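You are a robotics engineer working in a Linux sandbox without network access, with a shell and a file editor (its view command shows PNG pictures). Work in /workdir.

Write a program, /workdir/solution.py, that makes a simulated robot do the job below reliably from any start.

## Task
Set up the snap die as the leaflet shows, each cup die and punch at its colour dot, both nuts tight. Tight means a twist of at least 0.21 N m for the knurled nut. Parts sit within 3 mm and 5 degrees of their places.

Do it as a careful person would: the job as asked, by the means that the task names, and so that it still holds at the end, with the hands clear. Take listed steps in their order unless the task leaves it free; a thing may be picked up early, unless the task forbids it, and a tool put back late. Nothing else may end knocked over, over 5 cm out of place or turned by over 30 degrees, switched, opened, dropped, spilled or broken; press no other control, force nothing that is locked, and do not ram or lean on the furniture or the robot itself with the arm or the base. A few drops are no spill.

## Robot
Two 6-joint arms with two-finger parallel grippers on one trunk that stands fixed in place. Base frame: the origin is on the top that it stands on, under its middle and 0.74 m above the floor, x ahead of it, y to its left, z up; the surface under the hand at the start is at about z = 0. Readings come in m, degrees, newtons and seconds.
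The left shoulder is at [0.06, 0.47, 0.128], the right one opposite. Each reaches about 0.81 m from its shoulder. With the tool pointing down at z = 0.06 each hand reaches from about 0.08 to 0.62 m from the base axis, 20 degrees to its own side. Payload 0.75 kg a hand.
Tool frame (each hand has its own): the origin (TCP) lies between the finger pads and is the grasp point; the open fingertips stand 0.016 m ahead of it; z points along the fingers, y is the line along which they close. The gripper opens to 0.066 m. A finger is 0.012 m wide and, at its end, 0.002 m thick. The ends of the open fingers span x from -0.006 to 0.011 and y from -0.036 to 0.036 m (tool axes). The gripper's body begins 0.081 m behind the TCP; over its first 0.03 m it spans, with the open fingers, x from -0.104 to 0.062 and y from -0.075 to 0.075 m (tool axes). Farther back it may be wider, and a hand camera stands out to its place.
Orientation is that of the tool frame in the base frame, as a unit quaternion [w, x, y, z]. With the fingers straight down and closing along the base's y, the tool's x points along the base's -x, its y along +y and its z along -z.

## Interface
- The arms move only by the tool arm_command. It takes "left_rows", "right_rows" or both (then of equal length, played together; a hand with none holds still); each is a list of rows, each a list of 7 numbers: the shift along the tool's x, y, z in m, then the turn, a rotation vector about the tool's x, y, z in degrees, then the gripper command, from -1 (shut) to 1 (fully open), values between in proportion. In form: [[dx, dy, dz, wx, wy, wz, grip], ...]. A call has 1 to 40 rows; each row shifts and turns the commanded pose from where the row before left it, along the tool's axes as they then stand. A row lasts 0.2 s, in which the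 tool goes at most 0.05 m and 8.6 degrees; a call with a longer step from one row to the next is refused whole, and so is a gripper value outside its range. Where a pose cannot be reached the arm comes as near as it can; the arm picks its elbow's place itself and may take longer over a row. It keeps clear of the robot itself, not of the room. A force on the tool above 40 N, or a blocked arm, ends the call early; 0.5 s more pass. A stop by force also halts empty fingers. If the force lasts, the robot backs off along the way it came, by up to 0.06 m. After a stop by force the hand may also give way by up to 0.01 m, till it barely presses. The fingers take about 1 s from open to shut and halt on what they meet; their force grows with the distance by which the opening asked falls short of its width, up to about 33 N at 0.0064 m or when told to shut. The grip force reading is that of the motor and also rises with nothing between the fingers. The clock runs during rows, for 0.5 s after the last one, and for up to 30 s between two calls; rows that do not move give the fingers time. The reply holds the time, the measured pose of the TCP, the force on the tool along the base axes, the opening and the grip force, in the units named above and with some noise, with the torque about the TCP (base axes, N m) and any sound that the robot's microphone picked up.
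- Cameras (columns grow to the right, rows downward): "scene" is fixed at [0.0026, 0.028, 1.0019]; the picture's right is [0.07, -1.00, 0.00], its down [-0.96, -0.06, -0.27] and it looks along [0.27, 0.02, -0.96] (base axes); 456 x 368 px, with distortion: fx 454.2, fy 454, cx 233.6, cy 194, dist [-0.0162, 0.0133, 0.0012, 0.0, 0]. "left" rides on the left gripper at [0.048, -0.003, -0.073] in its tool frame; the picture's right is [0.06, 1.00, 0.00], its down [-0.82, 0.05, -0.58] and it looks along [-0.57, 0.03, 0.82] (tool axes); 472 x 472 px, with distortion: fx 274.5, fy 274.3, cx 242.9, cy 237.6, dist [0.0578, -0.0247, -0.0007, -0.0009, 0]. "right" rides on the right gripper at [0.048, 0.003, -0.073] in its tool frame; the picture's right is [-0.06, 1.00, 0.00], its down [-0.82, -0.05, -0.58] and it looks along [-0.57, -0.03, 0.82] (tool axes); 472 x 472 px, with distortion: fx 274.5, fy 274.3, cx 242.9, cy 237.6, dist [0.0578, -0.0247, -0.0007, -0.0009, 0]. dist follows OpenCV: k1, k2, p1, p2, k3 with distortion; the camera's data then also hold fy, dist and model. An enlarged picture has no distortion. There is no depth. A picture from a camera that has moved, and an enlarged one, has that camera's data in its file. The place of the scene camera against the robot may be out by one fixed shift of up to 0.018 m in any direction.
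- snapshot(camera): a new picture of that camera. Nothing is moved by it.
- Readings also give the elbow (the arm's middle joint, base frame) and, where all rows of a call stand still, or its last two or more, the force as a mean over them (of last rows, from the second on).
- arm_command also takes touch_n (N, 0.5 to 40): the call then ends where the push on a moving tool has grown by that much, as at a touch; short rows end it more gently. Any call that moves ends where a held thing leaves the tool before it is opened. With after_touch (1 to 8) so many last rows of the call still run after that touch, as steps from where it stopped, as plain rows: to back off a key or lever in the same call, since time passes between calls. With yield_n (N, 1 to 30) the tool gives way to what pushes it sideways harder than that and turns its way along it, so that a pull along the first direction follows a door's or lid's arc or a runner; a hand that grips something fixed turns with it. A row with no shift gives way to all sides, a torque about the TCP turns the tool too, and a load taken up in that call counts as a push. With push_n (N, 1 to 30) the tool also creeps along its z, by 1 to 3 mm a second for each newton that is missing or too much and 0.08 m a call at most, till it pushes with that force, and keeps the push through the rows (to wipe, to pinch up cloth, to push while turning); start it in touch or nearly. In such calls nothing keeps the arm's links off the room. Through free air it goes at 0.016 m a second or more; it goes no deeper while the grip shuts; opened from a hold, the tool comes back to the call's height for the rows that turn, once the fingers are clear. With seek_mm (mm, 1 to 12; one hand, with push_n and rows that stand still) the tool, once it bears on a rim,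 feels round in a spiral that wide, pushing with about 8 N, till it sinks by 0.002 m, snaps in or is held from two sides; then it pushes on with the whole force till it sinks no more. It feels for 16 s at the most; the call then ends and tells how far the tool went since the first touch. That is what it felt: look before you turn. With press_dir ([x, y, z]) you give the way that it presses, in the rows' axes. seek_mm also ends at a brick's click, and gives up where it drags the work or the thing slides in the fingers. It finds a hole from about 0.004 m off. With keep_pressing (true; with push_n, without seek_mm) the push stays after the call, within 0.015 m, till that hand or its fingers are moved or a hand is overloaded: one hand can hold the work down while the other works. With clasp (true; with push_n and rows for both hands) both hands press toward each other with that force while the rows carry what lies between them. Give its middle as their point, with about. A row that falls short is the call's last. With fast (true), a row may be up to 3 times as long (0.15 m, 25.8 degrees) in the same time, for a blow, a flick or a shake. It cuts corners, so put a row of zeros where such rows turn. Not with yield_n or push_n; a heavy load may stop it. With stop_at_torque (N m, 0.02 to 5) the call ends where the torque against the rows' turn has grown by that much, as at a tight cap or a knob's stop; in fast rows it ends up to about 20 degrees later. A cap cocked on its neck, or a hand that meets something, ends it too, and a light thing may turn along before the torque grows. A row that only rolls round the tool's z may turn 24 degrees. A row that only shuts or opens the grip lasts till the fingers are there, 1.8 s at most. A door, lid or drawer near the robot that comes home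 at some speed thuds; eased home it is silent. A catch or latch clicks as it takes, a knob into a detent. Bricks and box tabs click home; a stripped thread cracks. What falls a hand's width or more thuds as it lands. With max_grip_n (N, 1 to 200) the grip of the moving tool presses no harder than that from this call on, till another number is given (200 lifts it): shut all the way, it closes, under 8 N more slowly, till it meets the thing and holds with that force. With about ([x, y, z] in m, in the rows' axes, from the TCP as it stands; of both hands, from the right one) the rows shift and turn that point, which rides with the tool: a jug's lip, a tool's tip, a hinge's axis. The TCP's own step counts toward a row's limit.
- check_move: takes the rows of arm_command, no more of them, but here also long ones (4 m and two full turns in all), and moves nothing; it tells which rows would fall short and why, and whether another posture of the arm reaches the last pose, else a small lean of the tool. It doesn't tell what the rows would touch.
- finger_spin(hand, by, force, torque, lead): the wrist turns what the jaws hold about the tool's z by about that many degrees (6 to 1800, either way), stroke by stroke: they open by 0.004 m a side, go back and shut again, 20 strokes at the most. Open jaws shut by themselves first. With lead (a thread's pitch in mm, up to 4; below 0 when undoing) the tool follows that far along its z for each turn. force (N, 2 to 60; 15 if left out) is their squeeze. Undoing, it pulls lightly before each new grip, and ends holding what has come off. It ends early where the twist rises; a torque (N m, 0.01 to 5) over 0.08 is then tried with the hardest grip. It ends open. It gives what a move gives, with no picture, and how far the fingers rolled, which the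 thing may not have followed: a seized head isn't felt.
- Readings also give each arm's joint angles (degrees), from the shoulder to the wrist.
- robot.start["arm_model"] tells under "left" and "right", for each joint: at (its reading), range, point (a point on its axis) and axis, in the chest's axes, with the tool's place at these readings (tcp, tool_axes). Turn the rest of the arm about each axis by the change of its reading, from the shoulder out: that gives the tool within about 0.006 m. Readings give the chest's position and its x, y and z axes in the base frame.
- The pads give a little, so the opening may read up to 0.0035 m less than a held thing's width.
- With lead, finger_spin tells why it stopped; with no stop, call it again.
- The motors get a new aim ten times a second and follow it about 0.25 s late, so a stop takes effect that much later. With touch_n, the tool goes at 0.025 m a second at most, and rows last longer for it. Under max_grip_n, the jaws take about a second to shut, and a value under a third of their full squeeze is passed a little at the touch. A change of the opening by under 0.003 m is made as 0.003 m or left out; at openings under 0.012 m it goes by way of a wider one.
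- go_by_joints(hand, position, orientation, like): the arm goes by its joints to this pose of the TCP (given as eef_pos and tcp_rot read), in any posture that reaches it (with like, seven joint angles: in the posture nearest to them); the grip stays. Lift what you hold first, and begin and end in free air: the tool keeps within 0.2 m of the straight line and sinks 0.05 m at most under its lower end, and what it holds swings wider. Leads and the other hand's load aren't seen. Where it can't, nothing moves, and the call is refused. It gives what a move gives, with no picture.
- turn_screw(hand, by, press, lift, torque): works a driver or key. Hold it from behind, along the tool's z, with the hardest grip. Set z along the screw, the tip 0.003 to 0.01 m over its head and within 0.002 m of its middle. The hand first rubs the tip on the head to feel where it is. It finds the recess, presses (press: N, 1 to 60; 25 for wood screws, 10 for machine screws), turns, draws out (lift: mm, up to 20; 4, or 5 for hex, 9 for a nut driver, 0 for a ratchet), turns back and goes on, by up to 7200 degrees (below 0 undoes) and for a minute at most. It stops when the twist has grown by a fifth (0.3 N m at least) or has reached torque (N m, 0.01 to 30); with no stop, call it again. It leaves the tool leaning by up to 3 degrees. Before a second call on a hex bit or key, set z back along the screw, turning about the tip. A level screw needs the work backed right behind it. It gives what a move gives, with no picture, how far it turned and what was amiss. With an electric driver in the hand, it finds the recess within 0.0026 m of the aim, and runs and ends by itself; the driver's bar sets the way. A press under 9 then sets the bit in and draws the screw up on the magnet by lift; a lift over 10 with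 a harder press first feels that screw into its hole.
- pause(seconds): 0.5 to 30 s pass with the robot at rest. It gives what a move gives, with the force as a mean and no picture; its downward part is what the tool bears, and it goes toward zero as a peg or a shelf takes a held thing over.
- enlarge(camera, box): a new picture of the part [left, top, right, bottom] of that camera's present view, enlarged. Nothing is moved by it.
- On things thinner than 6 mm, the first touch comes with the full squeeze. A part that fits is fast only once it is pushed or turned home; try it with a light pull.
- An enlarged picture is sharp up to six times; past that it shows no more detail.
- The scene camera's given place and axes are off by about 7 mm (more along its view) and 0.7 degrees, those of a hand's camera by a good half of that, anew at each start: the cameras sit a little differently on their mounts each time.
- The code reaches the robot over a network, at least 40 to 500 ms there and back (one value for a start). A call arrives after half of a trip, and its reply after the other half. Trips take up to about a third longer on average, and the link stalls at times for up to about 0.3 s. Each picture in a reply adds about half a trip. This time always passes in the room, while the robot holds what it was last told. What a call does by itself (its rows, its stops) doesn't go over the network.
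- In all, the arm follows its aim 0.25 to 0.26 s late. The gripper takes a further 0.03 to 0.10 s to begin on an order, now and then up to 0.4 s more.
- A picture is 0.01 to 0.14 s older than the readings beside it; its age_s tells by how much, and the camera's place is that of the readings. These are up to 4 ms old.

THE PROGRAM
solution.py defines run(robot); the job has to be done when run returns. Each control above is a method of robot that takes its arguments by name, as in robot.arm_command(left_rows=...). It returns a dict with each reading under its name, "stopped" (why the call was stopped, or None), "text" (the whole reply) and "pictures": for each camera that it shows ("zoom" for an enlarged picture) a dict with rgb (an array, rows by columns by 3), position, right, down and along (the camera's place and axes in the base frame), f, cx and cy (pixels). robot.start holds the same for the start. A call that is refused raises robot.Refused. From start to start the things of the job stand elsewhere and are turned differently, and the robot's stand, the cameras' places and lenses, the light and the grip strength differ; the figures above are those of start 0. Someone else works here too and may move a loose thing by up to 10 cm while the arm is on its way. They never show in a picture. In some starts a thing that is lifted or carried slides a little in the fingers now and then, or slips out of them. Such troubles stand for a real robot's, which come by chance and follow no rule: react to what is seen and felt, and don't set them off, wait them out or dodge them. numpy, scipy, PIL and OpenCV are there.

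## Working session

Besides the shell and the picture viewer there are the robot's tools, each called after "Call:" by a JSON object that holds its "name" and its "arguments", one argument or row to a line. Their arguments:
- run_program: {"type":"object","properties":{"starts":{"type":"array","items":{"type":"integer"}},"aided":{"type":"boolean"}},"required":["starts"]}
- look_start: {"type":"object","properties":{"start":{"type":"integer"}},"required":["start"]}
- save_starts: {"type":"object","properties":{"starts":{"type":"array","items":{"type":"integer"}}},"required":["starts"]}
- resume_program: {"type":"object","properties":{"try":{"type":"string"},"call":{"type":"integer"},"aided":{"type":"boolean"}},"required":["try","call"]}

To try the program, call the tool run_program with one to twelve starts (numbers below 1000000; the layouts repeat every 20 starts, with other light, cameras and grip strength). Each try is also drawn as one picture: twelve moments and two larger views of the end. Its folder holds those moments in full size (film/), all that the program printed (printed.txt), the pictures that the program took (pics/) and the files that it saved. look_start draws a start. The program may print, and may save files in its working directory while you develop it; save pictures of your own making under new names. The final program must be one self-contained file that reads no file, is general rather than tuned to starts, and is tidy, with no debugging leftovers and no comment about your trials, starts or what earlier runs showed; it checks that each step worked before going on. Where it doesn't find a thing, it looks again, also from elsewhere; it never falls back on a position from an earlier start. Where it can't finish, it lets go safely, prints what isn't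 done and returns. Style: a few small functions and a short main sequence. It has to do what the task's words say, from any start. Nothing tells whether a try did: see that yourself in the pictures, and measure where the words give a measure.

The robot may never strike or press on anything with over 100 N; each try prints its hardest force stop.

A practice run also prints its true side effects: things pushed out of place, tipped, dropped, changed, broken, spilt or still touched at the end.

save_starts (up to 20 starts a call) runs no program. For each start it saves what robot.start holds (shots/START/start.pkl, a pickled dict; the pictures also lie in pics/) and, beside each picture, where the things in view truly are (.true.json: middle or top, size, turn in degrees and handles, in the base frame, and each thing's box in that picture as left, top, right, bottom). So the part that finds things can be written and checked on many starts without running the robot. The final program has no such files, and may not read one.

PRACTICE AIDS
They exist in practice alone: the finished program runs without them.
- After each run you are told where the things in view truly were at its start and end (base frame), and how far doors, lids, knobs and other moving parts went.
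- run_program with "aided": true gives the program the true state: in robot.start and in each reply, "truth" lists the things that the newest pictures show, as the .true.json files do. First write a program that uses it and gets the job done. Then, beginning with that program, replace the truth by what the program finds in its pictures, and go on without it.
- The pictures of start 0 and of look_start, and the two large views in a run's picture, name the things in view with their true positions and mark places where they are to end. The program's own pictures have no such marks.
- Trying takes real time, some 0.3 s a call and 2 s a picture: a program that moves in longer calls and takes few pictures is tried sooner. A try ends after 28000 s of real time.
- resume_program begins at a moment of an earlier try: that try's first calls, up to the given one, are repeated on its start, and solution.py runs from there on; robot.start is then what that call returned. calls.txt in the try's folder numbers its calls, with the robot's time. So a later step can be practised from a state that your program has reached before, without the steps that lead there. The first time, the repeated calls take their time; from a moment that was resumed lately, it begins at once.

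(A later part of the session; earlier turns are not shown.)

```bash
cd /workdir; cat src/a_shapes.py src/f_plan.py
```

```text
"""Sets up the snap die: cup dies, edge guide, springs, punch plate, punches and nuts.

Lengths are in mm and angles in degrees. The world frame lies on the table under the middle of
the bolster, x away from the robot, y to its left. A pose is a 4 x 4 matrix.
"""
import copy
from collections import namedtuple
from itertools import combinations, islice, permutations, product

import cv2
import numpy as np
from numpy.linalg import inv, norm
from scipy.fft import irfft2, next_fast_len, rfft2
from scipy.optimize import least_squares
from scipy.spatial.transform import Rotation


# ---------------------------------------------------------------- poses

def pose_of(axes, place):
    pose = np.eye(4)
    pose[:3, :3], pose[:3, 3] = axes, place
    return pose


def motion(amounts):
    """The pose for a shift and a rotation vector, six numbers in all."""
    return pose_of(cv2.Rodrigues(np.radians(np.array(amounts[3:], float)))[0], amounts[:3])


def amounts_of(pose):
    return np.r_[pose[:3, 3], Rotation.from_matrix(pose[:3, :3]).as_rotvec(degrees=True)]


def shift(x=0, y=0, z=0):
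    return pose_of(np.eye(3), (x, y, z))


def turn(x=0, y=0, z=0):
    return motion((0, 0, 0, x, y, z))


def apply(pose, points):
    return np.asarray(points, float) @ pose[:3, :3].T + pose[:3, 3]


def gap(pose, goal):
    """The shift and the turn, along the world's axes, that bring pose to goal."""
    return amounts_of(pose_of(goal[:3, :3] @ pose[:3, :3].T, goal[:3, 3] - pose[:3, 3]))


def moved(pose, amounts):
    return pose_of(motion(amounts)[:3, :3] @ pose[:3, :3], pose[:3, 3] + amounts[:3])


def between(start, end, stride, angle=8):
    """Poses on the straight way from start to end, at most stride and angle apart, without the start."""
    step = amounts_of(inv(start) @ end)
    count = int(max(norm(step[:3]) / stride, norm(step[3:]) / angle)) + 1
    return [start @ motion(step * (index + 1) / count) for index in range(count)]


def ramp(values, zero, one):
    return np.clip((values - zero) / (one - zero), 0, 1)


def slant(pose):
    """The angle between the pose's z and the vertical."""
    return np.degrees(np.arccos(np.clip(pose[2, 2], -1, 1)))


def hand_pose(place, heading, lean=0):
    """Fingers down, the camera looking along heading, the tips leaning that way by lean."""
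    return shift(*place) @ turn(z=heading) @ turn(y=180 - lean)


# ---------------------------------------------------------------- shapes

class Solid:
    """An upright cylinder (one radius) or box (two half widths). A flat one is a hole or a mark."""

    def __init__(self, paint, size, bottom, top=None, x=0, y=0):
        top = bottom if top is None else top
        self.paint, self.round, self.flat = paint, np.isscalar(size), top == bottom
        self.middle = np.array([x, y, (bottom + top) / 2])
        self.half = np.r_[np.ones(2) * size, max((top - bottom) / 2, .05)]

    def outline(self, eye):
        """Points on the edges that could show from eye, and the edges' directions."""
        wide, long, high = self.half
        lines, pieces = [], []
        if self.round:
            angle = np.linspace(0, 2 * np.pi, int(8 + 2.4 * wide), endpoint=False)
            ring = np.c_[np.cos(angle), np.sin(angle), 0 * angle]
            pieces = [(wide * ring + (0, 0, z), np.cross(ring, (0, 0, 1)))
                      for z in ([0] if self.flat else [high, -high])]
            x, y, _ = eye - self.middle
            spread = np.arccos(min(1, wide / max(np.hypot(x, y), 1e-6)))
            if spread > 0 and high > 1:
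                lines = [(np.array([wide * np.cos(a), wide * np.sin(a), 0]), 2)
                         for a in np.arctan2(y, x) + np.array([spread, -spread])]
        else:
            lines = [(np.roll((0, a, b), axis) * self.half, axis)
                     for axis, a, b in product(range(3), (1, -1), (1, -1))]
        for middle, axis in lines:
            count = int(max(2, min(self.half[axis] * .7, 10 + self.half[axis] * .2)))
            along = np.tile(np.eye(3)[axis], (count, 1))
            steps = (np.arange(count)[:, None] + .5) / count * 2 - 1
            pieces.append((middle + along * steps * self.half[axis], along))
        return self.middle + np.vstack([p for p, _ in pieces]), np.vstack([d for _, d in pieces])

    def entry(self, eye, rays, margin=0):
        """How many ray lengths from eye each ray enters the solid; infinite where it misses."""
        start, half, rays = eye - self.middle, self.half + margin, np.ascontiguousarray(rays.T)
        with np.errstate(divide="ignore", invalid="ignore"):
            one, two = (-half - start)[:, None] / rays, (half - start)[:, None] / rays
            near, far = np.minimum(one, two), np.maximum(one, two)
            if self.round:
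                a, b = rays[0] ** 2 + rays[1] ** 2, start[:2] @ rays[:2]
                root = np.sqrt(b * b - a * (start[:2] @ start[:2] - half[0] ** 2))
                near[0], far[0] = (-b - root) / a, (-b + root) / a
            near, far = near.max(0), far.min(0)
            return np.where((near < far) & (near > 0), near, np.inf)

    def distance(self, points):
        offset = np.abs(points - self.middle)
        if self.round:
            offset[..., 0], offset[..., 1] = np.hypot(offset[..., 0], offset[..., 1]), 0
        offset -= self.half
        return norm(np.maximum(offset, 0), axis=-1) + np.minimum(offset.max(-1), 0)

    def corners(self):
        return self.middle + self.half * np.array(list(product((1, -1), repeat=3)))

    def shifted(self, place):
        x, y, z = self.middle + place
        high = 0 if self.flat else self.half[2]
        return Solid(self.paint, self.half[0] if self.round else self.half[:2], z - high, z + high, x, y)


def holes(radius, heights, places, x=0):
    return [Solid("dark", radius, z, x=x, y=y) for z in heights for y in places]


BOARD_TOP, BOLSTER_TOP, PLATE_TOP, POST_TOP = 9, 31, 92, 106
DIE_X, DOT_X, PIN_X = -8, -29, 28
DIE_YS, POST_YS, PIN_YS = (34, 0, -34), (85, -85), (38, -38)
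DOTS = np.array([(DOT_X, y, BOLSTER_TOP) for y in DIE_YS], float)

BOLSTER = ([Solid("grey", (40, 105), BOARD_TOP, BOLSTER_TOP)]
           + holes(6.3, [BOLSTER_TOP], DIE_YS, DIE_X)
           + [Solid("dot", 5, BOLSTER_TOP, x=DOT_X, y=y) for y in DIE_YS]
           + [Solid("steel", 3, BOLSTER_TOP, 42, PIN_X, y) for y in PIN_YS]
           + [Solid("steel", 6, BOLSTER_TOP, PLATE_TOP, DIE_X, y) for y in POST_YS]
           + [Solid("steel", 4, PLATE_TOP, POST_TOP - .5, DIE_X, y) for y in POST_YS])


BOARD = Solid("wood", (160, 390), 0, BOARD_TOP, x=30)
HOLDERS = ([Solid("wood", (15, 71), BOARD_TOP, 23, -30, 225), Solid("wood", (15, 75), BOARD_TOP, 49, 70, -260)]
           + [Solid("wood", (25, 4), BOARD_TOP, 17, 120, y) for y in (60, -60)]
           + [Solid("wood", 5, BOARD_TOP, 19, 70, y) for y in (220, 300)])
SUPPORTS = [BOARD, BOLSTER[0], Solid("steel", (18, 102), 76, PLATE_TOP, DIE_X),
            Solid("wood", (15, 71), BOARD_TOP, 12, -30, 225), *HOLDERS[:4]]
SURROUNDINGS = [([Solid("leaflet", (100, 285), 0, 300, x=100)], shift(197) @ turn(y=28)),
                ([Solid("basket", (170, 130), 0, 100, 45, -538)], np.eye(4))]


def solids_of(kind, colour):
    """A part standing on the origin, a bar lying along y. The first solid is the one to grip."""
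    return {
        "cup die": [Solid(colour, 9.8, 10.8, 23.3), Solid("steel", 6, .8, 10.8),
                    Solid("lid", 9.8, 23.4), Solid("lid", 9.1, 25)],
        "punch": [Solid(colour, 10.7, 39.9, 50), Solid("steel", 5.9, 2.3, 39.9), Solid("lid", 4.1, 50.1)],
        "spring": [Solid(colour, 10.1, .4, 44.6)] + holes(6.8, (.3, 44.7), [0]),
        "nut": [Solid(colour, 14.3, 5, 14), Solid(colour, 8, 0, 5)] + holes(4.1, (0, 14), [0]),
        "edge guide": [Solid(colour, (7, 52), 0, 14)] + holes(3.65, (0, 14), PIN_YS),
        "punch plate": [Solid("steel", (18, 102), 0, 16)] + holes(6.5, (0, 16), DIE_YS + POST_YS),
    }[kind]


def floor_under(points):
    return BOARD_TOP * (BOARD.distance(points * (1, 1, 0) + (0, 0, BOARD_TOP / 2)) < 0)


def distances(things, points):
    """How far each point is from the nearest of the things, each a list of solids with its pose."""
    middle = points.reshape(-1, 3).mean(0)
    reach = norm(points - middle, axis=-1).max() + 40
    nearest = np.full(points.shape[:-1], 99.)
    for solids, pose in things:
        back = inv(pose)
        near = [solid for solid in solids if not solid.flat and solid.distance(apply(back, middle)) < reach]
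        local = apply(back, points) if near else None
        for solid in near:
            np.minimum(nearest, solid.distance(local), out=nearest)
    return nearest


class Part:
    """A loose part of the kit; its pose is None while it isn't known."""

    # The height of the grip on it; that of its foot as it meets the seat, is safely on it, is let go and sits.
    LEVELS = {"cup die": (16.5, BOLSTER_TOP, 26.5, 22, 20), "edge guide": (7.5, 43, 37, 32, BOLSTER_TOP),
              "spring": (25, POST_TOP, 70, 33, BOLSTER_TOP), "punch plate": (8, POST_TOP, 82, 76, 76),
              "punch": (42, PLATE_TOP, 72, 58, 53), "nut": (7.5, POST_TOP, 101.5, 96, PLATE_TOP)}

    def __init__(self, kind, colour):
        self.kind, self.colour, self.pose, self.last_place = kind, colour, None, np.zeros(3)
        self.name = f"{colour} {kind}" if kind in ("cup die", "punch") else kind
        self.grip_level, self.entry_level, self.caught_level, self.release_level, self.seat_level = self.LEVELS[kind]
        self.solids = solids_of(kind, colour)
        self.body = self.solids[0]
        self.width = 2 * self.body.half[0]
        self.points = np.vstack([solid.outline(solid.middle)[0][::2] for solid in self.solids if solid.paint != "dark"])
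        self.points[self.points[:, 2] < 2.5, 2] = 0

    def middle(self, pose=None):
        return apply(self.pose if pose is None else pose, self.body.middle)

    def bottom(self, pose):
        return apply(pose, self.points)[:, 2].min()

    def attitudes(self):
        """The ways in which the part can come to rest; for a bar, the level ones."""
        if not self.body.round:
            return [turn(z=yaw) for yaw in range(0, 180, 6)]
        lying = {"cup die": [90], "punch": [83], "spring": [90], "nut": [38, 90]}[self.kind]
        standing = [0] if self.kind == "spring" else [0, 180]
        return ([turn(y=tilt) for tilt in standing]
                + [turn(z=yaw) @ turn(y=tilt) for tilt in lying for yaw in range(0, 360, 20)])

    def tilted(self, pose, x=0, y=0):
        return pose @ shift(*self.body.middle) @ turn(x, y) @ shift(*-self.body.middle)


# ---------------------------------------------------------------- choosing grips

PICK_SPARE, RELEASE_SPARE = 14, 10
Hold = namedtuple("Hold", "cost tool pose")
Move = namedtuple("Move", "cost arm pick place to_seat")


def grips_on(part):
    """Tool poses in the part's frame, each under a name; grips of one name sit alike in the hand."""
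    pinch, pitches = shift(x=-3, z=-12), np.arange(-180, 180, 7.5)
    if part.body.round:
        sides = [(0, turn(z=spin)) for spin in range(0, 360, 10)]
    else:
        rolls = {"edge guide": (0, 90), "punch plate": (0, 15, -15)}[part.kind]
        sides = [((roll, spin), turn(y=roll) @ turn(z=spin)) for roll in rolls for spin in (90, -90)]
    return ([(name, pitch) for name, _ in sides for pitch in pitches],
            np.array([shift(z=part.grip_level) @ side @ turn(y=180 - pitch) @ pinch
                      for _, side in sides for pitch in pitches]))


def holds_at(arm, part, pose, things, rise, spare):
    """The best hold under each grip's name for this arm on the part at pose. The hand has to reach it and the
    rise above it, and to be clear of the things on its way down, with the jaws wider than the part by spare."""
    names, grips = grips_on(part)
    facing, options, holds = arm.reading[:3, 1], [], {}
    for name, tool in zip(names, pose @ grips):
        if tool[2, 2] < (-.62 if tool[2, 3] < 50 else -.35) and abs(tool[2, 1]) < .45:
            tool = shift(z=min(3, 5 * abs(tool[2, 0]))) @ tool
            cost = max(arm.strain(tool), arm.strain(shift(z=rise) @ tool))
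            cost += 5 * (1 + tool[2, 2]) + 4 * tool[2, 1] ** 2 + 3 * max(0, tool[2, 0]) + .05 * (1 - tool[:3, 1] @ facing)
            options.append((cost, name, tool))
    points, room = hand_points(part.width + spare)
    for cost, name, tool in sorted(options, key=lambda option: option[0]):
        if cost < (holds[name].cost if name in holds else np.inf):
            cloud = apply(tool, points) + np.outer((0, 14, 30, 55, 85), (0, 0, 1))[:, None]
            clear = (distances(things, cloud) - room).min()
            above = (cloud[0, :, 2] - room - floor_under(cloud[0])).min()
            cost += 3 * ramp(clear, 7, -3) ** 2 + 3 * (clear < 0)
            if clear > -3 and above > 0 and cost < (holds[name].cost if name in holds else np.inf):
                holds[name] = Hold(cost, tool, pose)
    return holds


def best_holds(tables):
    """Joins tables of holds, keeping the best under each name."""
    return dict(sorted((entry for table in tables for entry in table.items()), key=lambda entry: -entry[1].cost))


def seat_holds(arm, part, seat, things):
    ways = [np.eye(4)] if part.body.round else [np.eye(4), turn(z=180)]
    if part.kind in ("spring", "edge guide"):
        ways += [part.tilted(way, y=180) for way in ways]
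    rise = part.entry_level - part.seat_level + 15
    holds = best_holds(holds_at(arm, part, shift(z=5) @ seat @ way, things, rise, RELEASE_SPARE) for way in ways)
    return {(side, pitch): hold for (side, pitch), hold in holds.items() if not (part.kind == "punch plate" and side[0])}


def resting_places(part, things):
    """Free places on the board to put the part down on, in each of the ways that could help."""
    headings = [turn(z=yaw) for yaw in range(0, 360, 45)]
    if part.body.round:
        lying = [heading @ turn(y=83 if part.kind == "punch" else 90) for heading in headings]
        attitudes = [np.eye(4)] + (lying if slant(part.pose) > 45 else [])
    elif 45 < slant(part.pose) < 135:
        attitudes = [yaw @ turn(x=end) for yaw in headings for end in (90, -90)] + headings
    else:
        upper = turn(y=180 * (slant(part.pose) > 90))
        attitudes = [yaw @ turn(y=roll) @ upper for yaw in headings
                     for roll in (0, 15, -15)[:3 if abs(part.pose[2, 0]) > .14 else 1]]
    for attitude, side in product(attitudes, (-120, 0, 120)):
        poses = [shift(x, y, BOARD_TOP - part.bottom(attitude)) @ shift(*-part.middle(attitude)[:2])
                 @ attitude for x in (-100, -80, -60, 75) for y in range(side - 45, side + 46, 15)]
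        clear = distances(things, np.array([apply(pose, part.points) for pose in poses])).min(1)
        merit = np.minimum(clear, 38) - [abs(pose[1, 3] - side) * .1 + abs(pose[0, 3] + 85) * .03 for pose in poses]
        if clear[merit.argmax()] > 14:
            yield poses[merit.argmax()]


def cheapest(starts, ends, extra, to_seat):
    """The cheapest move of one arm with one grip from a table of holds to another."""
    return min((Move(hold.cost + ends[arm][name].cost + extra, arm, hold, ends[arm][name], to_seat)
                for arm in starts for name, hold in starts[arm].items() if name in ends[arm]),
               key=lambda move: move.cost, default=Move(np.inf, None, None, None, False))


def plan(arms, part, seat, things):
    """The next move toward the seat: straight there, or by way of a place where the part can be taken anew."""
    def holds(pose):
        return {arm: holds_at(arm, part, pose, things, 35, PICK_SPARE) for arm in arms}

    here, seats = holds(part.pose), {arm: seat_holds(arm, part, seat, things) for arm in arms}
    moves = [cheapest(here, seats, 0, True)]
    if moves[0].cost > 2.5:
        stops = [holds(pose) for pose in resting_places(part, things)]
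        onward = [cheapest(stop, seats, 0, True).cost for stop in stops]
        onward = [min([cost] + [cheapest(stop, other, 2.5 + rest, False).cost for other, rest in zip(stops, onward)])
                  for stop, cost in zip(stops, onward)]
        moves += [cheapest(here, stop, 2.5 + rest, False) for stop, rest in zip(stops, onward)]
    return min(moves, key=lambda move: move.cost)
```

```bash
cd /workdir; cat src/e_arm.py src/g_bench.py
```

```text
# ---------------------------------------------------------------- the arm

FULL_OPENING, CRUISING_HEIGHT, TRUNK_ROOM = 66, 126, 110

# Friction keeps each joint behind its command by its play; the shoulder's play and sag grow with the reach.
PLAY, SHOULDER_PLAY, SHOULDER_SAG = np.array([.13, .45, .45, .15, .28, .15]), .0017, -.003
LEAST_REVERSAL = np.array([.03, .08, .06, .08, .08, .1])
# For exact work each joint backs off by this much and creeps in again, always from the same side.
BACK_OFF = np.array([.35, .8, .6, -.5, -.7, .6])


class Trouble(Exception):
    """A step has not worked out."""


def hand_points(opening):
    """Points on the fingers and the hand's body in the tool frame, and the room that each should keep."""
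    points = []
    for z in (16, 10, 3, -5, -15, -27, -40, -55, -70):
        back = min(16 - z, 68)
        xs = np.linspace(min(-3, -1.5 - .34 * back), max(9, 8.1 + .22 * back), 3 if z > -20 else 5)
        points += product(xs, np.outer((1, -1), opening / 2 + np.array([.05 * back, 2.4 + .4 * back])).ravel(), [z])
    points += product((-25, 0, 25), np.linspace(-76, 76, 13), (-81, -108))
    points += product((42, 53, 64), (-12, 0, 12), (-74, -96))
    points += product((-104, -82, -60), (-25, 0, 25), (-105, -150))
    points += product((-40, 40), (-40, 0, 40), (-140, -180, -220))
    points = np.array(points)
    return points, np.clip((10 - points[:, 2]) * .08, 0, 7)


def camera_pose(picture):
    axes = np.array([picture[name] for name in ("right", "down", "along")]).T
    return pose_of(Rotation.from_matrix(axes).as_matrix(), 1000 * np.array(picture["position"]))


class Arm:
    """One arm with its hand and camera. Poses given to it and by it are true ones, in the world frame;
    its readings and its aim, the pose last commanded, are in the base frame."""

    def __init__(self, robot, side):
        self.robot, self.side, self.sign = robot, side, 1 if side == "left" else -1
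        self.shoulder = 1000 * np.add(robot.start["arm_model"][side]["point"][1], robot.start["chest position"])
        self.calibration = Calibration(self.shoulder)
        self.take_in(robot.start)
        self.ways, self.trim = np.zeros(6), np.zeros(6)
        self.aim = self.reading_at(self.angles + self.lead(self.angles) / 2)
        self.mount, self.white = inv(self.reading) @ camera_pose(robot.start["pictures"][side]), 1
        self.jaws, self.held, self.grasp, self.first_grasp = FULL_OPENING, None, None, None

    def take_in(self, reply):
        axes = Rotation.from_quat(np.roll(reply[f"{self.side}_tcp_rot"], -1)).as_matrix()
        self.reading = pose_of(axes, 1000 * np.array(reply[f"{self.side}_eef_pos"]))
        self.angles = joints_for(self.shoulder, self.reading)
        self.opening = 1000 * reply[f"{self.side}_grip_width"]
        self.reply = reply  #D

    def pose(self):
        return self.calibration.true_pose(self.reading)

    def angles_for(self, pose):
        return joints_for(self.shoulder, self.calibration.reading_for(pose))

    def reading_at(self, angles):
        return links_for(self.shoulder, angles)[-1]

    def strain(self, pose):
        """How awkward the pose is for this arm: 0 when easy, infinite when out of reach."""
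        reading = self.calibration.rough_reading(pose)
        angles, wrist = joints_for(self.shoulder, reading), apply(reading, (0, 0, -HAND))
        from_trunk = norm(np.linspace(self.shoulder[:2], wrist[:2], 16), axis=1).min() - TRUNK_ROOM
        spare = np.r_[np.minimum(angles - JOINT_LOW, JOINT_HIGH - angles), from_trunk]
        return np.inf if spare.min() < 0 else (ramp(spare, np.array([20, 12, 35, 50, 12, 30, 30]), 0) ** 2).sum()

    def send(self, steps, **options):
        """Plays the steps and keeps track of the aim; tells whether they ran to their end."""
        grip = 2 * self.jaws / FULL_OPENING - 1
        for first in range(0, len(steps), 40):
            rows = [[*map(float, np.r_[step[:3] / 1000, step[3:], grip])] for step in steps[first:first + 40]]
            reply = self.robot.arm_command(**{f"{self.side}_rows": rows}, **options)
            self.take_in(reply)
            for step in steps[first:first + 40]:
                self.aim = self.aim @ motion(step)
            if reply["stopped"] or "seek_mm" in options or "out of reach" in reply["text"]:
                touched = "row's line" in str(reply["stopped"])
                self.aim = shift(z=self.reading[2, 3] - self.aim[2, 3]) @ self.aim if touched else self.reading
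                self.ways = np.zeros(6)
                return False
        return True

    def lead(self, angles):
        """How far each joint's command has to run ahead of it."""
        shoulder = np.eye(6)[1] * norm((self.reading_at(angles)[:3, 3] - self.shoulder)[:2])
        return self.trim + SHOULDER_SAG * shoulder + self.ways * (PLAY + SHOULDER_PLAY * shoulder)

    def follow(self, *legs, **options):
        """Follows the legs, each a list of joint angles. Where a joint reverses, its command leaps the play."""
        last, furthest, commands = self.angles, self.angles, []
        for leg in legs:
            for index, angles in enumerate(leg):
                ways = np.where(abs(angles - furthest) > LEAST_REVERSAL, np.sign(angles - furthest), self.ways)
                furthest = np.where((angles - furthest) * ways > 0, angles, furthest)
                leap, self.ways = index == 0 and (ways != self.ways).any(), ways
                commands += [place + self.lead(place) for place in [last] * int(leap) + [angles]]
                last = angles
        aims = [self.aim]
        for command in commands:
            aims += between(aims[-1], self.reading_at(command), 48, 8.3)
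        return self.send([amounts_of(inv(a) @ b) for a, b in zip(aims, aims[1:])], **options)

    def leg(self, start, end, stride=25):
        """The joint angles along the straight line between two sets of them."""
        return [joints_for(self.shoulder, reading)
                for reading in between(self.reading_at(start), self.reading_at(end), stride, 7)]

    def line(self, goal, stride=25, **options):
        return self.follow(self.leg(self.angles, self.angles_for(goal), stride), **options)

    def approach(self, goal, *legs, learning=.5):
        """Goes along the legs and creeps up to the goal, in free air; learns from where the joints come to rest."""
        end = self.angles_for(goal)
        creep = np.linspace(end - BACK_OFF, end, 7)
        if not self.follow(*legs, self.leg(legs[-1][-1] if legs else self.angles, creep[0]), creep[1:]):
            self.check_grip()
            raise Trouble("the arm was stopped on its way")
        self.trim = self.trim + learning * np.clip(end - self.angles, -1.5, 1.5)

    def reach(self, goal, point=(0, 0, 0), within=.8):
        """Brings the tool, and above all this point of it, to the goal."""
        for learning in (.6, .5, .4, .3):
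            error = gap(self.pose() @ shift(*point), goal @ shift(*point))
            note("  reach", error, self.trim, quiet=True)  #D
            if norm(error * (1, 1, .25, .5, .5, .7)) < within:
                break
            self.approach(goal, learning=learning)

    def lowest(self, pose):
        points = hand_points(FULL_OPENING)[0]
        if self.held:
            points = np.vstack([points, apply(self.grasp, self.held.points)])
        return apply(pose, points)[:, 2].min()

    def raised(self, pose):
        """The pose moved straight up toward the cruising height, as far as the arm reaches."""
        for rise in np.arange(CRUISING_HEIGHT - self.lowest(pose), 0, -8):
            if self.strain(shift(z=rise) @ pose) < np.inf:
                return shift(z=rise) @ pose
        return pose

    def travel(self, goal, jaws=None):
        """Rises, sets the jaws, goes over everything by the joints and comes down to the goal."""
        if jaws not in (None, self.jaws):
            if self.lowest(self.pose()) < CRUISING_HEIGHT - 10:
                self.line(self.raised(self.pose()), 35)
            self.jaws = jaws
        first, last = (self.angles_for(self.raised(pose)) for pose in (self.pose(), goal))
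        over = np.linspace(first, last, 30)
        for angles in over:
            reading = self.reading_at(angles)
            missing = max(0, CRUISING_HEIGHT - self.lowest(self.calibration.true_pose(reading)))
            angles[1] -= np.degrees(missing / norm((reading[:3, 3] - self.shoulder)[:2]))
        poses = [self.reading_at(angles) for angles in over]
        legs = [amounts_of(inv(a) @ b) for a, b in zip(poses, poses[1:])]
        marks = np.cumsum([0] + [max(norm(leg[:3]) / (30 if self.held else 40), norm(leg[3:]) / 7.5, 1e-6) for leg in legs])
        stops = np.linspace(0, marks[-1], int(marks[-1]) + 2)[1:]
        self.approach(goal, self.leg(self.angles, over[0], 30),
                      np.array([np.interp(stops, marks, column) for column in over.T]).T, learning=.8)

    def roll(self, angle, stride=23.9, **options):
        """Turns the wrist's last joint alone."""
        count, self.ways[5] = int(abs(angle) / stride) + 1, np.sign(angle)
        return self.send([np.r_[np.zeros(5), angle / count]] * count, **options)

    def set_jaws(self, opening):
        self.jaws = opening
        self.send([np.zeros(6)])

    def fits_jaws(self, part):
        return part.width - 5 < self.opening < part.width + 6

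    def check_grip(self):
        if self.held and not self.fits_jaws(self.held):
            raise Trouble("it slipped out of the fingers")

    def picture(self):
        picture = self.robot.snapshot(camera=self.side)["pictures"][self.side]
        return dict(picture, reading=self.reading, opening=self.opening)

    def view_of(self, picture):
        tool = self.calibration.true_pose(picture["reading"])
        view = View(picture, tool @ self.mount, self.white)
        view.mask_fingers(tool, picture["opening"])
        return view


# ---------------------------------------------------------------- looking at the bench

# Places (x, y, z, heading, lean) of the left hand; the right hand takes their mirror images.
PARKING = (-90, 370, 200, -30, 0)
BOLSTER_LOOKS = [(-45, 130, 200, -55, 0), (50, 90, 160, -130, 0), (-10, 70, 150, -80, 10), (10, 70, 150, -10, -10)]
SURVEY_LOOKS = [(-140, 100, 210, 0, -15), (-140, 220, 170, -100, -15), (60, 300, 170, -60, -15),
                (-40, 260, 170, 0, -10), (-100, 300, 170, 20, -15), (-40, 320, 170, -130, 0)]
FURTHER_LOOKS = [(-150, 300, 190, 0, 0), (-170, 330, 170, -100, 0), (80, 220, 170, -150, 0), (60, 140, 170, -20, 0),
                 (-120, 120, 170, -140, 0), (-190, 200, 190, -40, 0)]
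COLOURS = ("red", "yellow", "green")


class Bench:
    """What is known of the scene: the die as far as it is built, its pose, the loose parts and the arms."""

    def __init__(self, robot):
        self.arms = [Arm(robot, side) for side in ("left", "right")]
        self.die, self.base, self.parked, self.dots = list(BOLSTER), np.eye(4), set(), {}
        self.loose = ([Part("punch plate", "dark"), Part("edge guide", "yellow")]
                      + [Part("spring", "blue") for _ in POST_YS] + [Part("punch", colour) for colour in COLOURS]
                      + [Part("nut", "yellow") for _ in POST_YS] + [Part("cup die", colour) for colour in COLOURS])

    def loose_things(self, but=None):
        return [(part.solids, part.pose) for part in self.loose if part is not but and part.pose is not None]

    def things(self, but=None):
        return SURROUNDINGS + [(HOLDERS, np.eye(4)), (self.die, self.base)] + self.loose_things(but)

    def covered(self, view, but=None):
        for solids, pose in self.things(but):
            view.cover(solids, pose)
        return view

    def clearance(self, poses, jaws):
        points, room = hand_points(jaws)
        return (distances(self.things(), np.array([apply(pose, points) for pose in poses])) - room).min()

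    def go(self, arm, goal, jaws):
        """Moves the empty hand: straight if that is short and clear, else over everything."""
        self.make_way_for(arm)
        path = between(arm.pose(), goal, 10, 5)
        if len(path) < 12 and self.clearance(path, max(jaws, arm.jaws)) > 2 and max(map(arm.strain, path)) < np.inf:
            arm.jaws = jaws
            arm.approach(goal)
        else:
            arm.travel(goal, jaws)

    def visit(self, arm, goal):
        """Goes to a pose high above everything; tells whether the hand got there."""
        for _ in range(2):
            try:
                arm.travel(goal, FULL_OPENING)
                return True
            except Trouble as trouble:
                print(f"{arm.side} arm: {trouble}")
        return False

    def park(self, arm):
        if arm not in self.parked and self.visit(arm, mirrored(arm, PARKING)):
            self.parked.add(arm)

    def make_way_for(self, arm):
        self.park(self.arms[arm.side == "left"])
        self.parked.discard(arm)

    def picture_from(self, arm, goal):
        self.make_way_for(arm)
        self.visit(arm, goal)
        return arm.picture()

    def learn_from(self, arm, picture, search=False):
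        """Improves the arm's calibration if the picture shows enough of the die."""
        view = arm.view_of(picture)
        fits = [fit_edges([view], self.die, np.eye(4), np.repeat((5, 1.5), 3))] + ([search_bolster(view)] if search else [])
        fit = max(fits, key=lambda fit: fit.merit)
        note("learn", arm.side, fit.share, fit.merit, amounts_of(fit.pose), quiet=True)  #D
        if fit.share > .45 and fit.merit > 40:
            arm.calibration.learn(picture["reading"], inv(fit.pose) @ view.camera @ inv(arm.mount), fit.information)

    def calibrate(self, arm):
        """Looks at the bolster from several sides; returns the pictures."""
        pictures = []
        for spot in BOLSTER_LOOKS + FURTHER_LOOKS[3:]:
            if len(arm.calibration.sightings) < len(BOLSTER_LOOKS):
                pictures.append(self.picture_from(arm, mirrored(arm, spot)))
                self.learn_from(arm, pictures[-1], search=True)
        if len(arm.calibration.sightings) < 3:
            raise Trouble("the bolster was not found")
        arm.mount = fit_fingers(pictures, arm.mount, arm.opening)
        arm.calibration.sightings.clear()
        for picture in pictures:
            self.learn_from(arm, picture, search=True)
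        grey = np.array(list(product((10, 15, 35), (-60, -20, 0, 20, 60), [BOLSTER_TOP])), float)
        shades = np.vstack([sample(view.rgb, view.pixels(grey)[None])[0][view.shows(grey)]
                            for view in map(arm.view_of, pictures)])
        arm.white = np.median(shades / shades.mean(1, keepdims=True), 0)
        return pictures

    def take_bearings(self, arm, view):
        """Refits the die's pose, for it is loose and may creep; tells whether the view shows enough of it."""
        for solids, pose in self.loose_things() + ([(arm.held.solids, arm.pose() @ arm.grasp)] if arm.held else []):
            view.cover(solids, pose)
        starts = [np.eye(4), shift(x=3), shift(x=-3), shift(y=3), shift(y=-3), turn(z=3), turn(z=-3)]
        level = shift(z=-self.base[2, 3]) @ self.base
        fit = max((fit_edges([view], self.die, level @ start, (2, 2, 1, .05, .05, 1)) for start in starts),
                  key=lambda fit: fit.merit - 2 * norm(amounts_of(inv(self.base) @ fit.pose)))
        note("die", fit.share, fit.merit, amounts_of(fit.pose)); shot(view, self.die, fit.pose, "die")  #D
        if fit.share > .4 and fit.merit > 15:
            self.base = shift(*fit.pose[:3, 3]) @ turn(z=amounts_of(fit.pose)[5])
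        return fit.share > .4 and fit.merit > 15

    def read_dots(self, views):
        """Gives each colour the hole whose dot shows it."""
        votes = {colour: sum(sample(view.paint(colour), view.pixels(DOTS)[None])[0] * view.shows(DOTS)
                             for view in views) for colour in COLOURS}
        order = max(permutations(range(3)), key=lambda order: sum(votes[c][i] for c, i in zip(COLOURS, order)))
        self.dots = {colour: DIE_YS[index] for colour, index in zip(COLOURS, order)}

    def find(self, views):
        """Gives poses to the missing parts that the views show, the surest first."""
        missing = [part for part in self.loose if part.pose is None]
        views = [self.covered(view) for view in views]
        kinds = {part.name: part for part in missing}
        found = [(sighting, name) for name, part in kinds.items() for sighting in sightings(views, part)]
        for (score, pose), name in sorted(found, key=lambda entry: -entry[0].score):
            part = next((part for part in missing if part.name == name and part.pose is None), None)
            if part and score > .33 and overlap_in(views, part, pose) > .33:
                part.pose = pose
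                for view in views:
                    view.cover(part.solids, pose, 2, 30)
                note("find", name, score, truth_error(self, part, pose), quiet=True)  #D

    def survey(self):
        """Calibrates both arms, reads the colour dots and finds the parts."""
        pictures = []
        for arm in self.arms:
            taken = self.calibrate(arm)
            for spot in SURVEY_LOOKS:
                taken.append(self.picture_from(arm, mirrored(arm, spot)))
                self.learn_from(arm, taken[-1])
            pictures += [(arm, picture) for picture in taken]
        views = [arm.view_of(picture) for arm, picture in pictures]
        self.read_dots(views)
        self.find(views)

    def search(self, part):
        """Looks for a part that is not where it was: around its last place, then all over."""
        arms = sorted(self.arms, key=lambda arm: -arm.sign * part.last_place[1])
        near = [shift(*part.last_place[:2], 170) @ turn(z=heading) @ shift(x=-back) @ hand_pose((0, 0, 0), 0, -10)
                for heading, back in product((0, -70, 70, 140, -140), (10, 60))]
        rounds = [(arm, sorted((pose for pose in near if arm.strain(pose) < 1.5 and self.clearance([pose], FULL_OPENING) > 8),
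                               key=arm.strain)[:6:2]) for arm in arms]
        rounds += [(arm, [mirrored(arm, spot) for spot in spots]) for arm, spots in
                   product(arms, (SURVEY_LOOKS + BOLSTER_LOOKS[:2], FURTHER_LOOKS + BOLSTER_LOOKS[2:]))]
        for arm, poses in rounds:
            if part.pose is None:
                self.find([arm.view_of(self.picture_from(arm, pose)) for pose in poses])
        if part.pose is None:
            raise Trouble("it was not found")


def mirrored(arm, spot):
    x, y, z, heading, lean = spot
    return hand_pose((x, y * arm.sign, z), heading * arm.sign, lean)
```

```bash
cd /workdir; cat src/h_job.py dev.py
```

```text
# ---------------------------------------------------------------- handling a part

NUT_GRIP_HEIGHT = 20.5


def close_views(bench, arm, part, tool, jaws):
    """Views of the part from behind and above the hold at tool, one after the other."""
    for back, up, swing in ((35, 45, 0), (35, 55, 50), (35, 55, -50), (35, 90, 0), (0, 45, 0), (0, 90, 40)):
        pose = moved(tool, np.r_[back * tool[:2, 0], up, 0, 0, 0])
        pose = shift(*tool[:3, 3]) @ turn(z=swing) @ shift(*-tool[:3, 3]) @ pose
        if arm.strain(pose) < np.inf and bench.clearance([shift(z=z) @ pose for z in (0, 25, 50)], jaws) > 6:
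            bench.go(arm, pose, jaws)
            yield arm.view_of(arm.picture())


def inspect(bench, arm, part, tool):
    """Takes a close look at the part; if it isn't there, sees whether it lies nearby."""
    views = []
    for view in close_views(bench, arm, part, tool, FULL_OPENING):
        views.append(bench.covered(view, part))
        kept = track(view, part, 10)
        found = max([kept._replace(score=kept.score + .06)] + sightings([view], part, part.middle(), 45),
                    key=lambda sighting: sighting.score)
        note("inspect", found.score, kept.score, truth_error(bench, part, settled(view, part, found.pose))); shot(view, part, found.pose, "inspect")  #D
        if found.score > .55:
            part.pose = settled(view, part, found.pose)
            return
        if len(views) == 3 or len(views) == 2 and found.score < .25:
            break
    part.pose = None
    bench.find(views)
    raise Trouble("it is not where it was")


def pick_up(bench, arm, part, hold):
    bench.go(arm, shift(z=24) @ hold.tool, part.width + PICK_SPARE)
    view = bench.covered(arm.view_of(arm.picture()), part)
    found = track(view, part, 6)
    note("track", found.score, truth_error(bench, part, settled(view, part, found.pose))); shot(view, part, found.pose, "track")  #D
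    if found.score > .45:
        part.pose = settled(view, part, found.pose)
    elif found.score < .2:
        raise Trouble("it is not under the hand")
    change = shift(*part.middle() - part.middle(hold.pose)) if part.body.round else part.pose @ inv(hold.pose)
    tool, pose = change @ hold.tool, change @ hold.pose
    arm.reach(shift(z=14) @ tool, (3, 0, 12), 1.2)
    if not arm.line(shift(z=1) @ tool, 6, touch_n=12):
        raise Trouble("the fingers met something")
    note("grasp", gap(arm.pose(), tool))  #D
    if gap(arm.pose(), tool)[2] < -2:
        arm.line(tool)
    grasp = inv(arm.pose()) @ pose
    centred = (inv(tool) @ pose @ shift(z=part.grip_level))[:3, :3], apply(grasp, (0, 0, part.grip_level)) * (1, 0, 1)
    arm.set_jaws(0)
    if not arm.fits_jaws(part):
        arm.set_jaws(part.width + PICK_SPARE)
        raise Trouble("the grip missed")
    arm.held, part.pose = part, None
    arm.grasp = arm.first_grasp = pose_of(*centred) @ shift(z=-part.grip_level)
    arm.line(shift(z=30) @ arm.pose(), 10)
    note("lifted", arm.opening, amounts_of(arm.grasp)[:3])  #D
    arm.check_grip()


def measure_grasp(arm, view):
    """Sees how the held part sits between the fingers: as it was taken, slid down, or swung."""
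    part, tool = arm.held, arm.pose()
    taken = tool @ arm.first_grasp
    pinch = pose_of(hand_pose((0, 0, 0), np.degrees(np.arctan2(-tool[0, 1], tool[1, 1])))[:3, :3],
                    apply(taken, (0, 0, part.grip_level)))
    fits = []
    for swing, slide in [(0, slide) for slide in range(-4, 17, 4)] + list(product((-24, -16, -8, 8, 16, 24), (-5, 0, 5))):
        if part.body.round or abs(swing) < 10:
            start = pinch @ motion((0, 0, slide, 0, swing, 0)) @ inv(pinch) @ taken
            doubt = np.array((1, .3, 2, .5, 1.2, .5) if part.body.round else (1.5, .3, 2, part.width / 15, 3, .7))
            fit = fit_edges([view], part.solids, start, doubt * np.where(swing, (2, 1, 1, 1, 3, 1), 1), (5, 3, 2, 2), pinch)
            fits.append(fit._replace(merit=fit.merit * (.8 if swing else .92 if slide else 1)))
    fit = max(fits, key=lambda fit: fit.merit)
    note("inhand", fit.share, fit.merit, amounts_of(inv(pinch) @ fit.pose @ inv(taken) @ pinch)); shot(view, part, fit.pose, "inhand")  #D
    if fit.share > .3:
        arm.grasp = inv(tool) @ fit.pose


def held_at(arm, attitude, place):
    """The tool's pose that has the held part at this place, in this attitude."""
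    return pose_of(attitude[:3, :3], place) @ inv(arm.grasp)


def foot_level(arm):
    return arm.held.bottom(arm.pose() @ arm.grasp)


def line_up(bench, arm, attitude, place):
    """Brings the held part over a place on the die, by sight."""
    def goal(up=0, back=0):
        return bench.base @ held_at(arm, attitude, place + (-back, 0, up))

    if arm.held.kind == "punch plate":
        arm.travel(goal(20, 55))
        bench.take_bearings(arm, arm.view_of(arm.picture()))
    arm.travel(goal(12))
    for _ in range(4):
        view = arm.view_of(arm.picture())
        measure_grasp(arm, view)
        bench.take_bearings(arm, view)
        error = gap(arm.pose() @ arm.grasp, goal() @ arm.grasp)
        note("lineup", error, truth_held(bench, arm))  #D
        if norm(error * (1, 1, .25, .5, .5, .7)) < 1.1:
            break
        if error[2] > 4 or norm(error[3:]) > 4:
            arm.approach(goal(10))
        arm.reach(goal(), arm.grasp[:3, 3])
        arm.check_grip()


def lower(arm, level, force):
    """Moves straight down till the held part's foot is at the level or touches something."""
    arm.line(shift(z=level - foot_level(arm)) @ arm.pose(), 5, touch_n=force)
    note("lower", arm.reply["stopped"] is not None, (arm.pose() @ arm.grasp)[:3, 3], np.array(arm.reply[arm.side + "_wrist_force"]))  #D
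    arm.check_grip()


def feel_in(arm):
    arm.send([np.zeros(6)] * 2, push_n=10, seek_mm=4, press_dir=list(map(float, -arm.pose()[2, :3])))
    note("seek", (arm.pose() @ arm.grasp)[:3, 3], other_text(arm.reply)[:150])  #D
    arm.check_grip()


def let_go(arm):
    part = arm.held
    part.pose, arm.held = arm.pose() @ arm.grasp, None
    arm.set_jaws(part.width + RELEASE_SPARE)
    arm.line(shift(z=30) @ arm.pose(), 15)


def insert(bench, arm, attitude, seat):
    """Lowers the held part onto its seat; tells whether it went on. Where it meets a rim it feels its way in,
    or, being long enough to swing in the fingers, tries again a little to one side."""
    part = arm.held
    for x, y in ((0, 0), (0, 0), (1.3, 0), (-1.3, 0), (0, 1.3), (0, -1.3)):
        line_up(bench, arm, attitude, np.array([seat[0] + x, seat[1] + y, part.entry_level + 5]))
        lower(arm, bench.base[2, 3] + part.release_level, 8)
        for _ in range(2):
            if foot_level(arm) > part.caught_level and part.kind != "punch":
                feel_in(arm)
            elif part.caught_level < foot_level(arm) < part.entry_level - 4:
                lower(arm, bench.base[2, 3] + part.release_level, 12)
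        if foot_level(arm) <= part.caught_level:
            return True
    return False


def set_down(arm, goal):
    arm.travel(shift(z=25) @ goal @ inv(arm.grasp))
    measure_grasp(arm, arm.view_of(arm.picture()))
    arm.reach(shift(z=7) @ goal @ inv(arm.grasp), within=1)
    lower(arm, arm.held.bottom(goal) - 2, 6)
    let_go(arm)


def is_seated(bench, arm, part, seat):
    """Looks whether the part sits at its seat, all the way down. If not, its pose is what was seen of it."""
    found = Sighting(0, None)
    for view in islice(close_views(bench, arm, part, shift(z=-30) @ arm.pose(), arm.jaws), 3):
        bench.take_bearings(arm, copy.deepcopy(view))
        bench.covered(view, part)
        place = bench.base @ shift(*seat)
        fit = max((fit_edges([view], part.solids, shift(z=up) @ place, (.4, .4, 3, .7, .7, .7)) for up in (0, 4, 8, 14)),
                  key=lambda fit: fit.merit - .2 * norm(fit.pose[:3, 3] - place[:3, 3]))
        found, error = rate([view], part, fit), gap(place, fit.pose)
        note("seated", fit.share, found.score, error, truth_error(bench, part, place)); shot(view, part, fit.pose, "seated")  #D
        if found.score + fit.share > .8 and norm(error[:2]) < 2.5 and error[2] < 2.5:
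            return True
    part.pose = found.pose if found.score > .4 else None
    return False


def stroke(arm, nut, over, angle, squeeze, **options):
    """Takes a fresh grip on the nut and turns it; tells whether the twist rose and ended the stroke."""
    arm.set_jaws(nut.width + PICK_SPARE)
    arm.roll(-angle / 2 - arm.angles[5])
    arm.reach(over @ turn(z=arm.angles[5] - arm.angles_for(over)[5]), within=1.1)
    arm.set_jaws(nut.width - squeeze)
    if abs(arm.opening - nut.width) > 3:
        raise Trouble("the grip missed it on its post")
    note("  grip", gap(arm.pose(), over)[:3], arm.opening, arm.reply[arm.side + "_gripper_force"], np.array(arm.reply[arm.side + "_ft_torque"]) * 100)  #D
    done = arm.roll(angle, **options)
    note("stroke", arm.angles[5] + angle / 2, arm.reply["stopped"], gap(arm.pose(), over)[:3], arm.opening, np.array(arm.reply[arm.side + "_ft_torque"]) * 100, np.array(arm.reply[arm.side + "_wrist_force"]))  #D
    return not done


def tighten(bench, nut, seat):
    """Runs the nut down with a light grip and twists it tight with a hard one; returns the arm that did it."""
    def over(arm):
        pose = bench.base @ hand_pose(np.add(seat, (0, 0, NUT_GRIP_HEIGHT)), 0)
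        return pose @ turn(z=-arm.angles_for(pose)[5])

    arm = min(bench.arms, key=lambda arm: arm.strain(over(arm)))
    bench.go(arm, shift(z=25) @ over(arm), nut.width + PICK_SPARE)
    bench.take_bearings(arm, arm.view_of(arm.picture()))
    arm.reach(over(arm), within=1.1)
    try:
        for strokes in (8, 2, 2, 2, 2):
            any(stroke(arm, nut, over(arm), 300, 4, stop_at_torque=.1) for _ in range(strokes))
            if all(stroke(arm, nut, over(arm), 100, nut.width, stride=3, stop_at_torque=.3) for _ in range(2)):
                return arm
        raise Trouble("it did not get tight")
    finally:
        arm.set_jaws(nut.width + RELEASE_SPARE)
        arm.line(shift(z=30) @ arm.pose(), 15)


def move_once(bench, part, seat):
    """Takes the part one move nearer to its seat; tells whether it sits there now."""
    move = plan(bench.arms, part, bench.base @ shift(*seat), bench.things(part))
    if move.arm:
        inspect(bench, move.arm, part, move.pick.tool)
    else:
        place = part.middle()
        arm = bench.arms[int(place[1] < 0)]
        inspect(bench, arm, part, hand_pose(place + (0, 0, 20), -60 * arm.sign))
    move = plan(bench.arms, part, bench.base @ shift(*seat), bench.things(part))
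    if not move.arm:
        raise Trouble("there is no way to take it and bring it to its place")
    arm = move.arm
    note("move", arm.side, move.to_seat, move.cost, move.pick.tool[:3, 3], move.pick.tool[2, :3], move.place.tool[:3, 3])  #D
    goal = pose_of((move.place.tool @ inv(move.pick.tool) @ move.pick.pose)[:3, :3], move.place.pose[:3, 3])
    pick_up(bench, arm, part, move.pick)
    if not move.to_seat:
        set_down(arm, goal)
        return False
    if not insert(bench, arm, inv(bench.base) @ goal, seat):
        set_down(arm, move.pick.pose)
        raise Trouble("it did not go in")
    let_go(arm)
    if part.kind == "nut":
        arm = tighten(bench, part, seat)
    if not is_seated(bench, arm, part, seat):
        raise Trouble("it does not sit right")
    return True


def free_hands(bench):
    """After a trouble: notes where a part was lost, and puts down what a hand still holds."""
    for arm in bench.arms:
        if arm.held and arm.fits_jaws(arm.held):
            arm.line(shift(z=-foot_level(arm)) @ arm.pose(), 5, touch_n=6)
            let_go(arm)
        elif arm.held:
            arm.held.last_place, arm.held = arm.pose()[:3, 3], None


def install(bench, part, x, y):
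    seat = np.array([x, y, part.seat_level], float)
    for _ in range(9):
        try:
            if part.pose is None:
                bench.search(part)
            part.last_place = part.middle()
            note("==", part.name, part.last_place)  #D
            if move_once(bench, part, seat):
                bench.loose.remove(part)
                bench.die += [solid.shifted(seat) for solid in part.solids]
                return
        except Trouble as trouble:
            print(f"{part.name}: {trouble}")
            note("TROUBLE", trouble)  #D
            free_hands(bench)
    raise Trouble(f"the {part.name} is not in its place")


def steps(bench):
    """The leaflet's steps in their order: each part with its place."""
    def parts(kind):
        return sorted((part for part in bench.loose if part.kind == kind),
                      key=lambda part: 0 if part.pose is None else -part.pose[1, 3])

    return ([(part, DIE_X, bench.dots[part.colour]) for part in parts("cup die")]
            + [(parts("edge guide")[0], PIN_X, 0)]
            + [(part, DIE_X, y) for part, y in zip(parts("spring"), POST_YS)]
            + [(parts("punch plate")[0], DIE_X, 0)]
            + [(part, DIE_X, bench.dots[part.colour]) for part in parts("punch")]
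            + [(part, DIE_X, y) for part, y in zip(parts("nut"), POST_YS)])


def run(robot):
    try: return run_(watch(robot))  #D
    except Exception: note("CRASH", traceback.format_exc()); print("CRASH", traceback.format_exc()[-300:]); return  #D
    finally: finish()  #D
def run_(robot):  #D
    bench = Bench(robot)
    DEV["bench"] = bench  #D
    try:
        bench.survey()
        for part, x, y in steps(bench):
            if part.kind == DEV.get("stop"): break  #D
            if part.kind not in DEV.get("only", part.kind): continue  #D
            install(bench, part, x, y)
        print("The snap die is set up.")
    except Trouble as trouble:
        print(f"Not finished: {trouble}.")
    for arm in bench.arms:
        bench.park(arm)

# ---- development helpers
import pickle, time, traceback
np.set_printoptions(precision=1, suppress=True, linewidth=200)
DEV = dict(calls=[], t=0, truth=None, shots=0, log=[])
def note(*a, quiet=False):
    f = lambda x: '%.2f' % x if isinstance(x, (float, np.floating)) else '[' + ' '.join('%.1f' % v for v in x) + ']' if isinstance(x, np.ndarray) else str(x)
    line = '%d/%.0f ' % (len(DEV['calls']), DEV['t']) + ' '.join(map(f, a))
    if DEV.get('replay'): print(line)
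    else: open('log.txt', 'a').write(line + '\n')
def other_text(r):
    return ' / '.join(l for l in r['text'].split('\n') if not l.startswith(('left_', 'right_', 'time_s', 'chest', 'left joints', 'right joints')))
class Watch:
    def __init__(s, robot): s.robot = robot; s.start = robot.start; s.Refused = robot.Refused; DEV['start'] = robot.start; s.keep(robot.start)
    def keep(s, r):
        DEV['t'] = r.get('time_s', DEV['t'])
        T = r.get('truth'); T = (T['things'] if isinstance(T, dict) else T) or []
        if T and r.get('pictures'):
            DEV['truth'] = T
            for t in T:
                if t['name'] == 'die bolster' and 'B' not in DEV: DEV['B'] = np.array(t['centre']) * [1000, 1000, 0]
    def __getattr__(s, name):
        def call(**k):
            r = getattr(s.robot, name)(**k); s.keep(r)
            c = dict(r); c['pictures'] = {n: dict(p, rgb=cv2.imencode('.jpg', p['rgb'], [1, 97, cv2.IMWRITE_JPEG_SAMPLING_FACTOR, cv2.IMWRITE_JPEG_SAMPLING_FACTOR_444])[1]) for n, p in r.get('pictures', {}).items()}
            DEV['calls'].append((name, k, c))
            if name == 'arm_command' and (other_text(r) or r['stopped']) and 'seek_mm' not in k and 'touch_n' not in k: note('  >>', r['stopped'], other_text(r)[:300])
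            if len(DEV['calls']) % 100 == 0: finish()
            return r
        return call
def watch(robot): return Watch(robot)
def finish():
    if not DEV.get('replay'): pickle.dump((DEV['start'], DEV['calls']), open('calls.pkl', 'wb'))
NM = {'cup die': 'cup die', 'punch': 'snap punch', 'nut': 'knurled nut', 'spring': 'die spring', 'edge guide': 'edge guide', 'punch plate': 'punch plate'}
HT = {'cup die': 25, 'punch': 50, 'spring': 45, 'nut': 14, 'edge guide': 14, 'punch plate': 16}
def truth_error(bench, part, pose):
    c = apply(pose, (0, 0, HT[part.kind] / 2)); T = [t for t in DEV['truth'] or [] if t['name'] == NM[part.kind]]
    if not T or 'B' not in DEV: return 'at(%.0f %.0f %.0f) t%.0f' % (*c, slant(pose))
    t = min(T, key=lambda t: norm(np.array(t['centre']) * 1000 - DEV['B'] - c))
    return 'E(%.1f %.1f %.1f) t%.0f:%d' % (*(c - np.array(t['centre']) * 1000 + DEV['B']), slant(pose), t['tilt'])
def truth_held(bench, arm): return truth_error(bench, arm.held, arm.pose() @ arm.grasp)
def shot(view, part, pose, tag):
    solids = getattr(part, 'solids', part); n = len(DEV['calls'])
    if not len(visible_edges(view, solids, pose)[0]): im = cv2.resize(np.uint8(view.rgb[::-1, ::-1, ::-1]), (400, 400))
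    else: im = overlay(view, [(solids, pose)], 3, pad=25, size=400)
    cv2.putText(im, f'{n} {tag}', (3, 16), 0, .6, (0, 0, 255), 2)
    cv2.imwrite(DEV.get('replay', '') + f's{n:04d}_{tag}.jpg', im)
def overlay(view,items,scale=3,box=None,pad=12,size=None):
    im=cv2.resize(np.uint8(view.rgb[...,::-1]),None,fx=scale,fy=scale,interpolation=cv2.INTER_CUBIC); U=[]
    for k,(solids,pose) in enumerate(items):
        P,_=visible_edges(view,solids,pose)
        if not len(P): continue
        u=view.pixels(apply(pose,P)); U.append(u)
        for p in u: cv2.circle(im,tuple(np.int32(((p+.5)*scale-.5)*16)),14,[(255,0,255),(255,255,0),(0,0,255)][k%3],-1,cv2.LINE_AA,4)
    if box is None and U:
        U=np.vstack(U); c=(U.min(0)+U.max(0))/2; r=(U.max(0)-U.min(0)).max()/2+pad; box=[*(c-r),*(c+r)]
    if box is not None:
        x0,y0,x1,y1=np.int32(np.array(box)*scale); b=400*scale
        im=cv2.copyMakeBorder(im,b,b,b,b,cv2.BORDER_CONSTANT)[y0+b:y1+b,x0+b:x1+b]
    im=im[::-1,::-1].copy()
    return cv2.resize(im,(size,size),interpolation=cv2.INTER_AREA) if size else im
```

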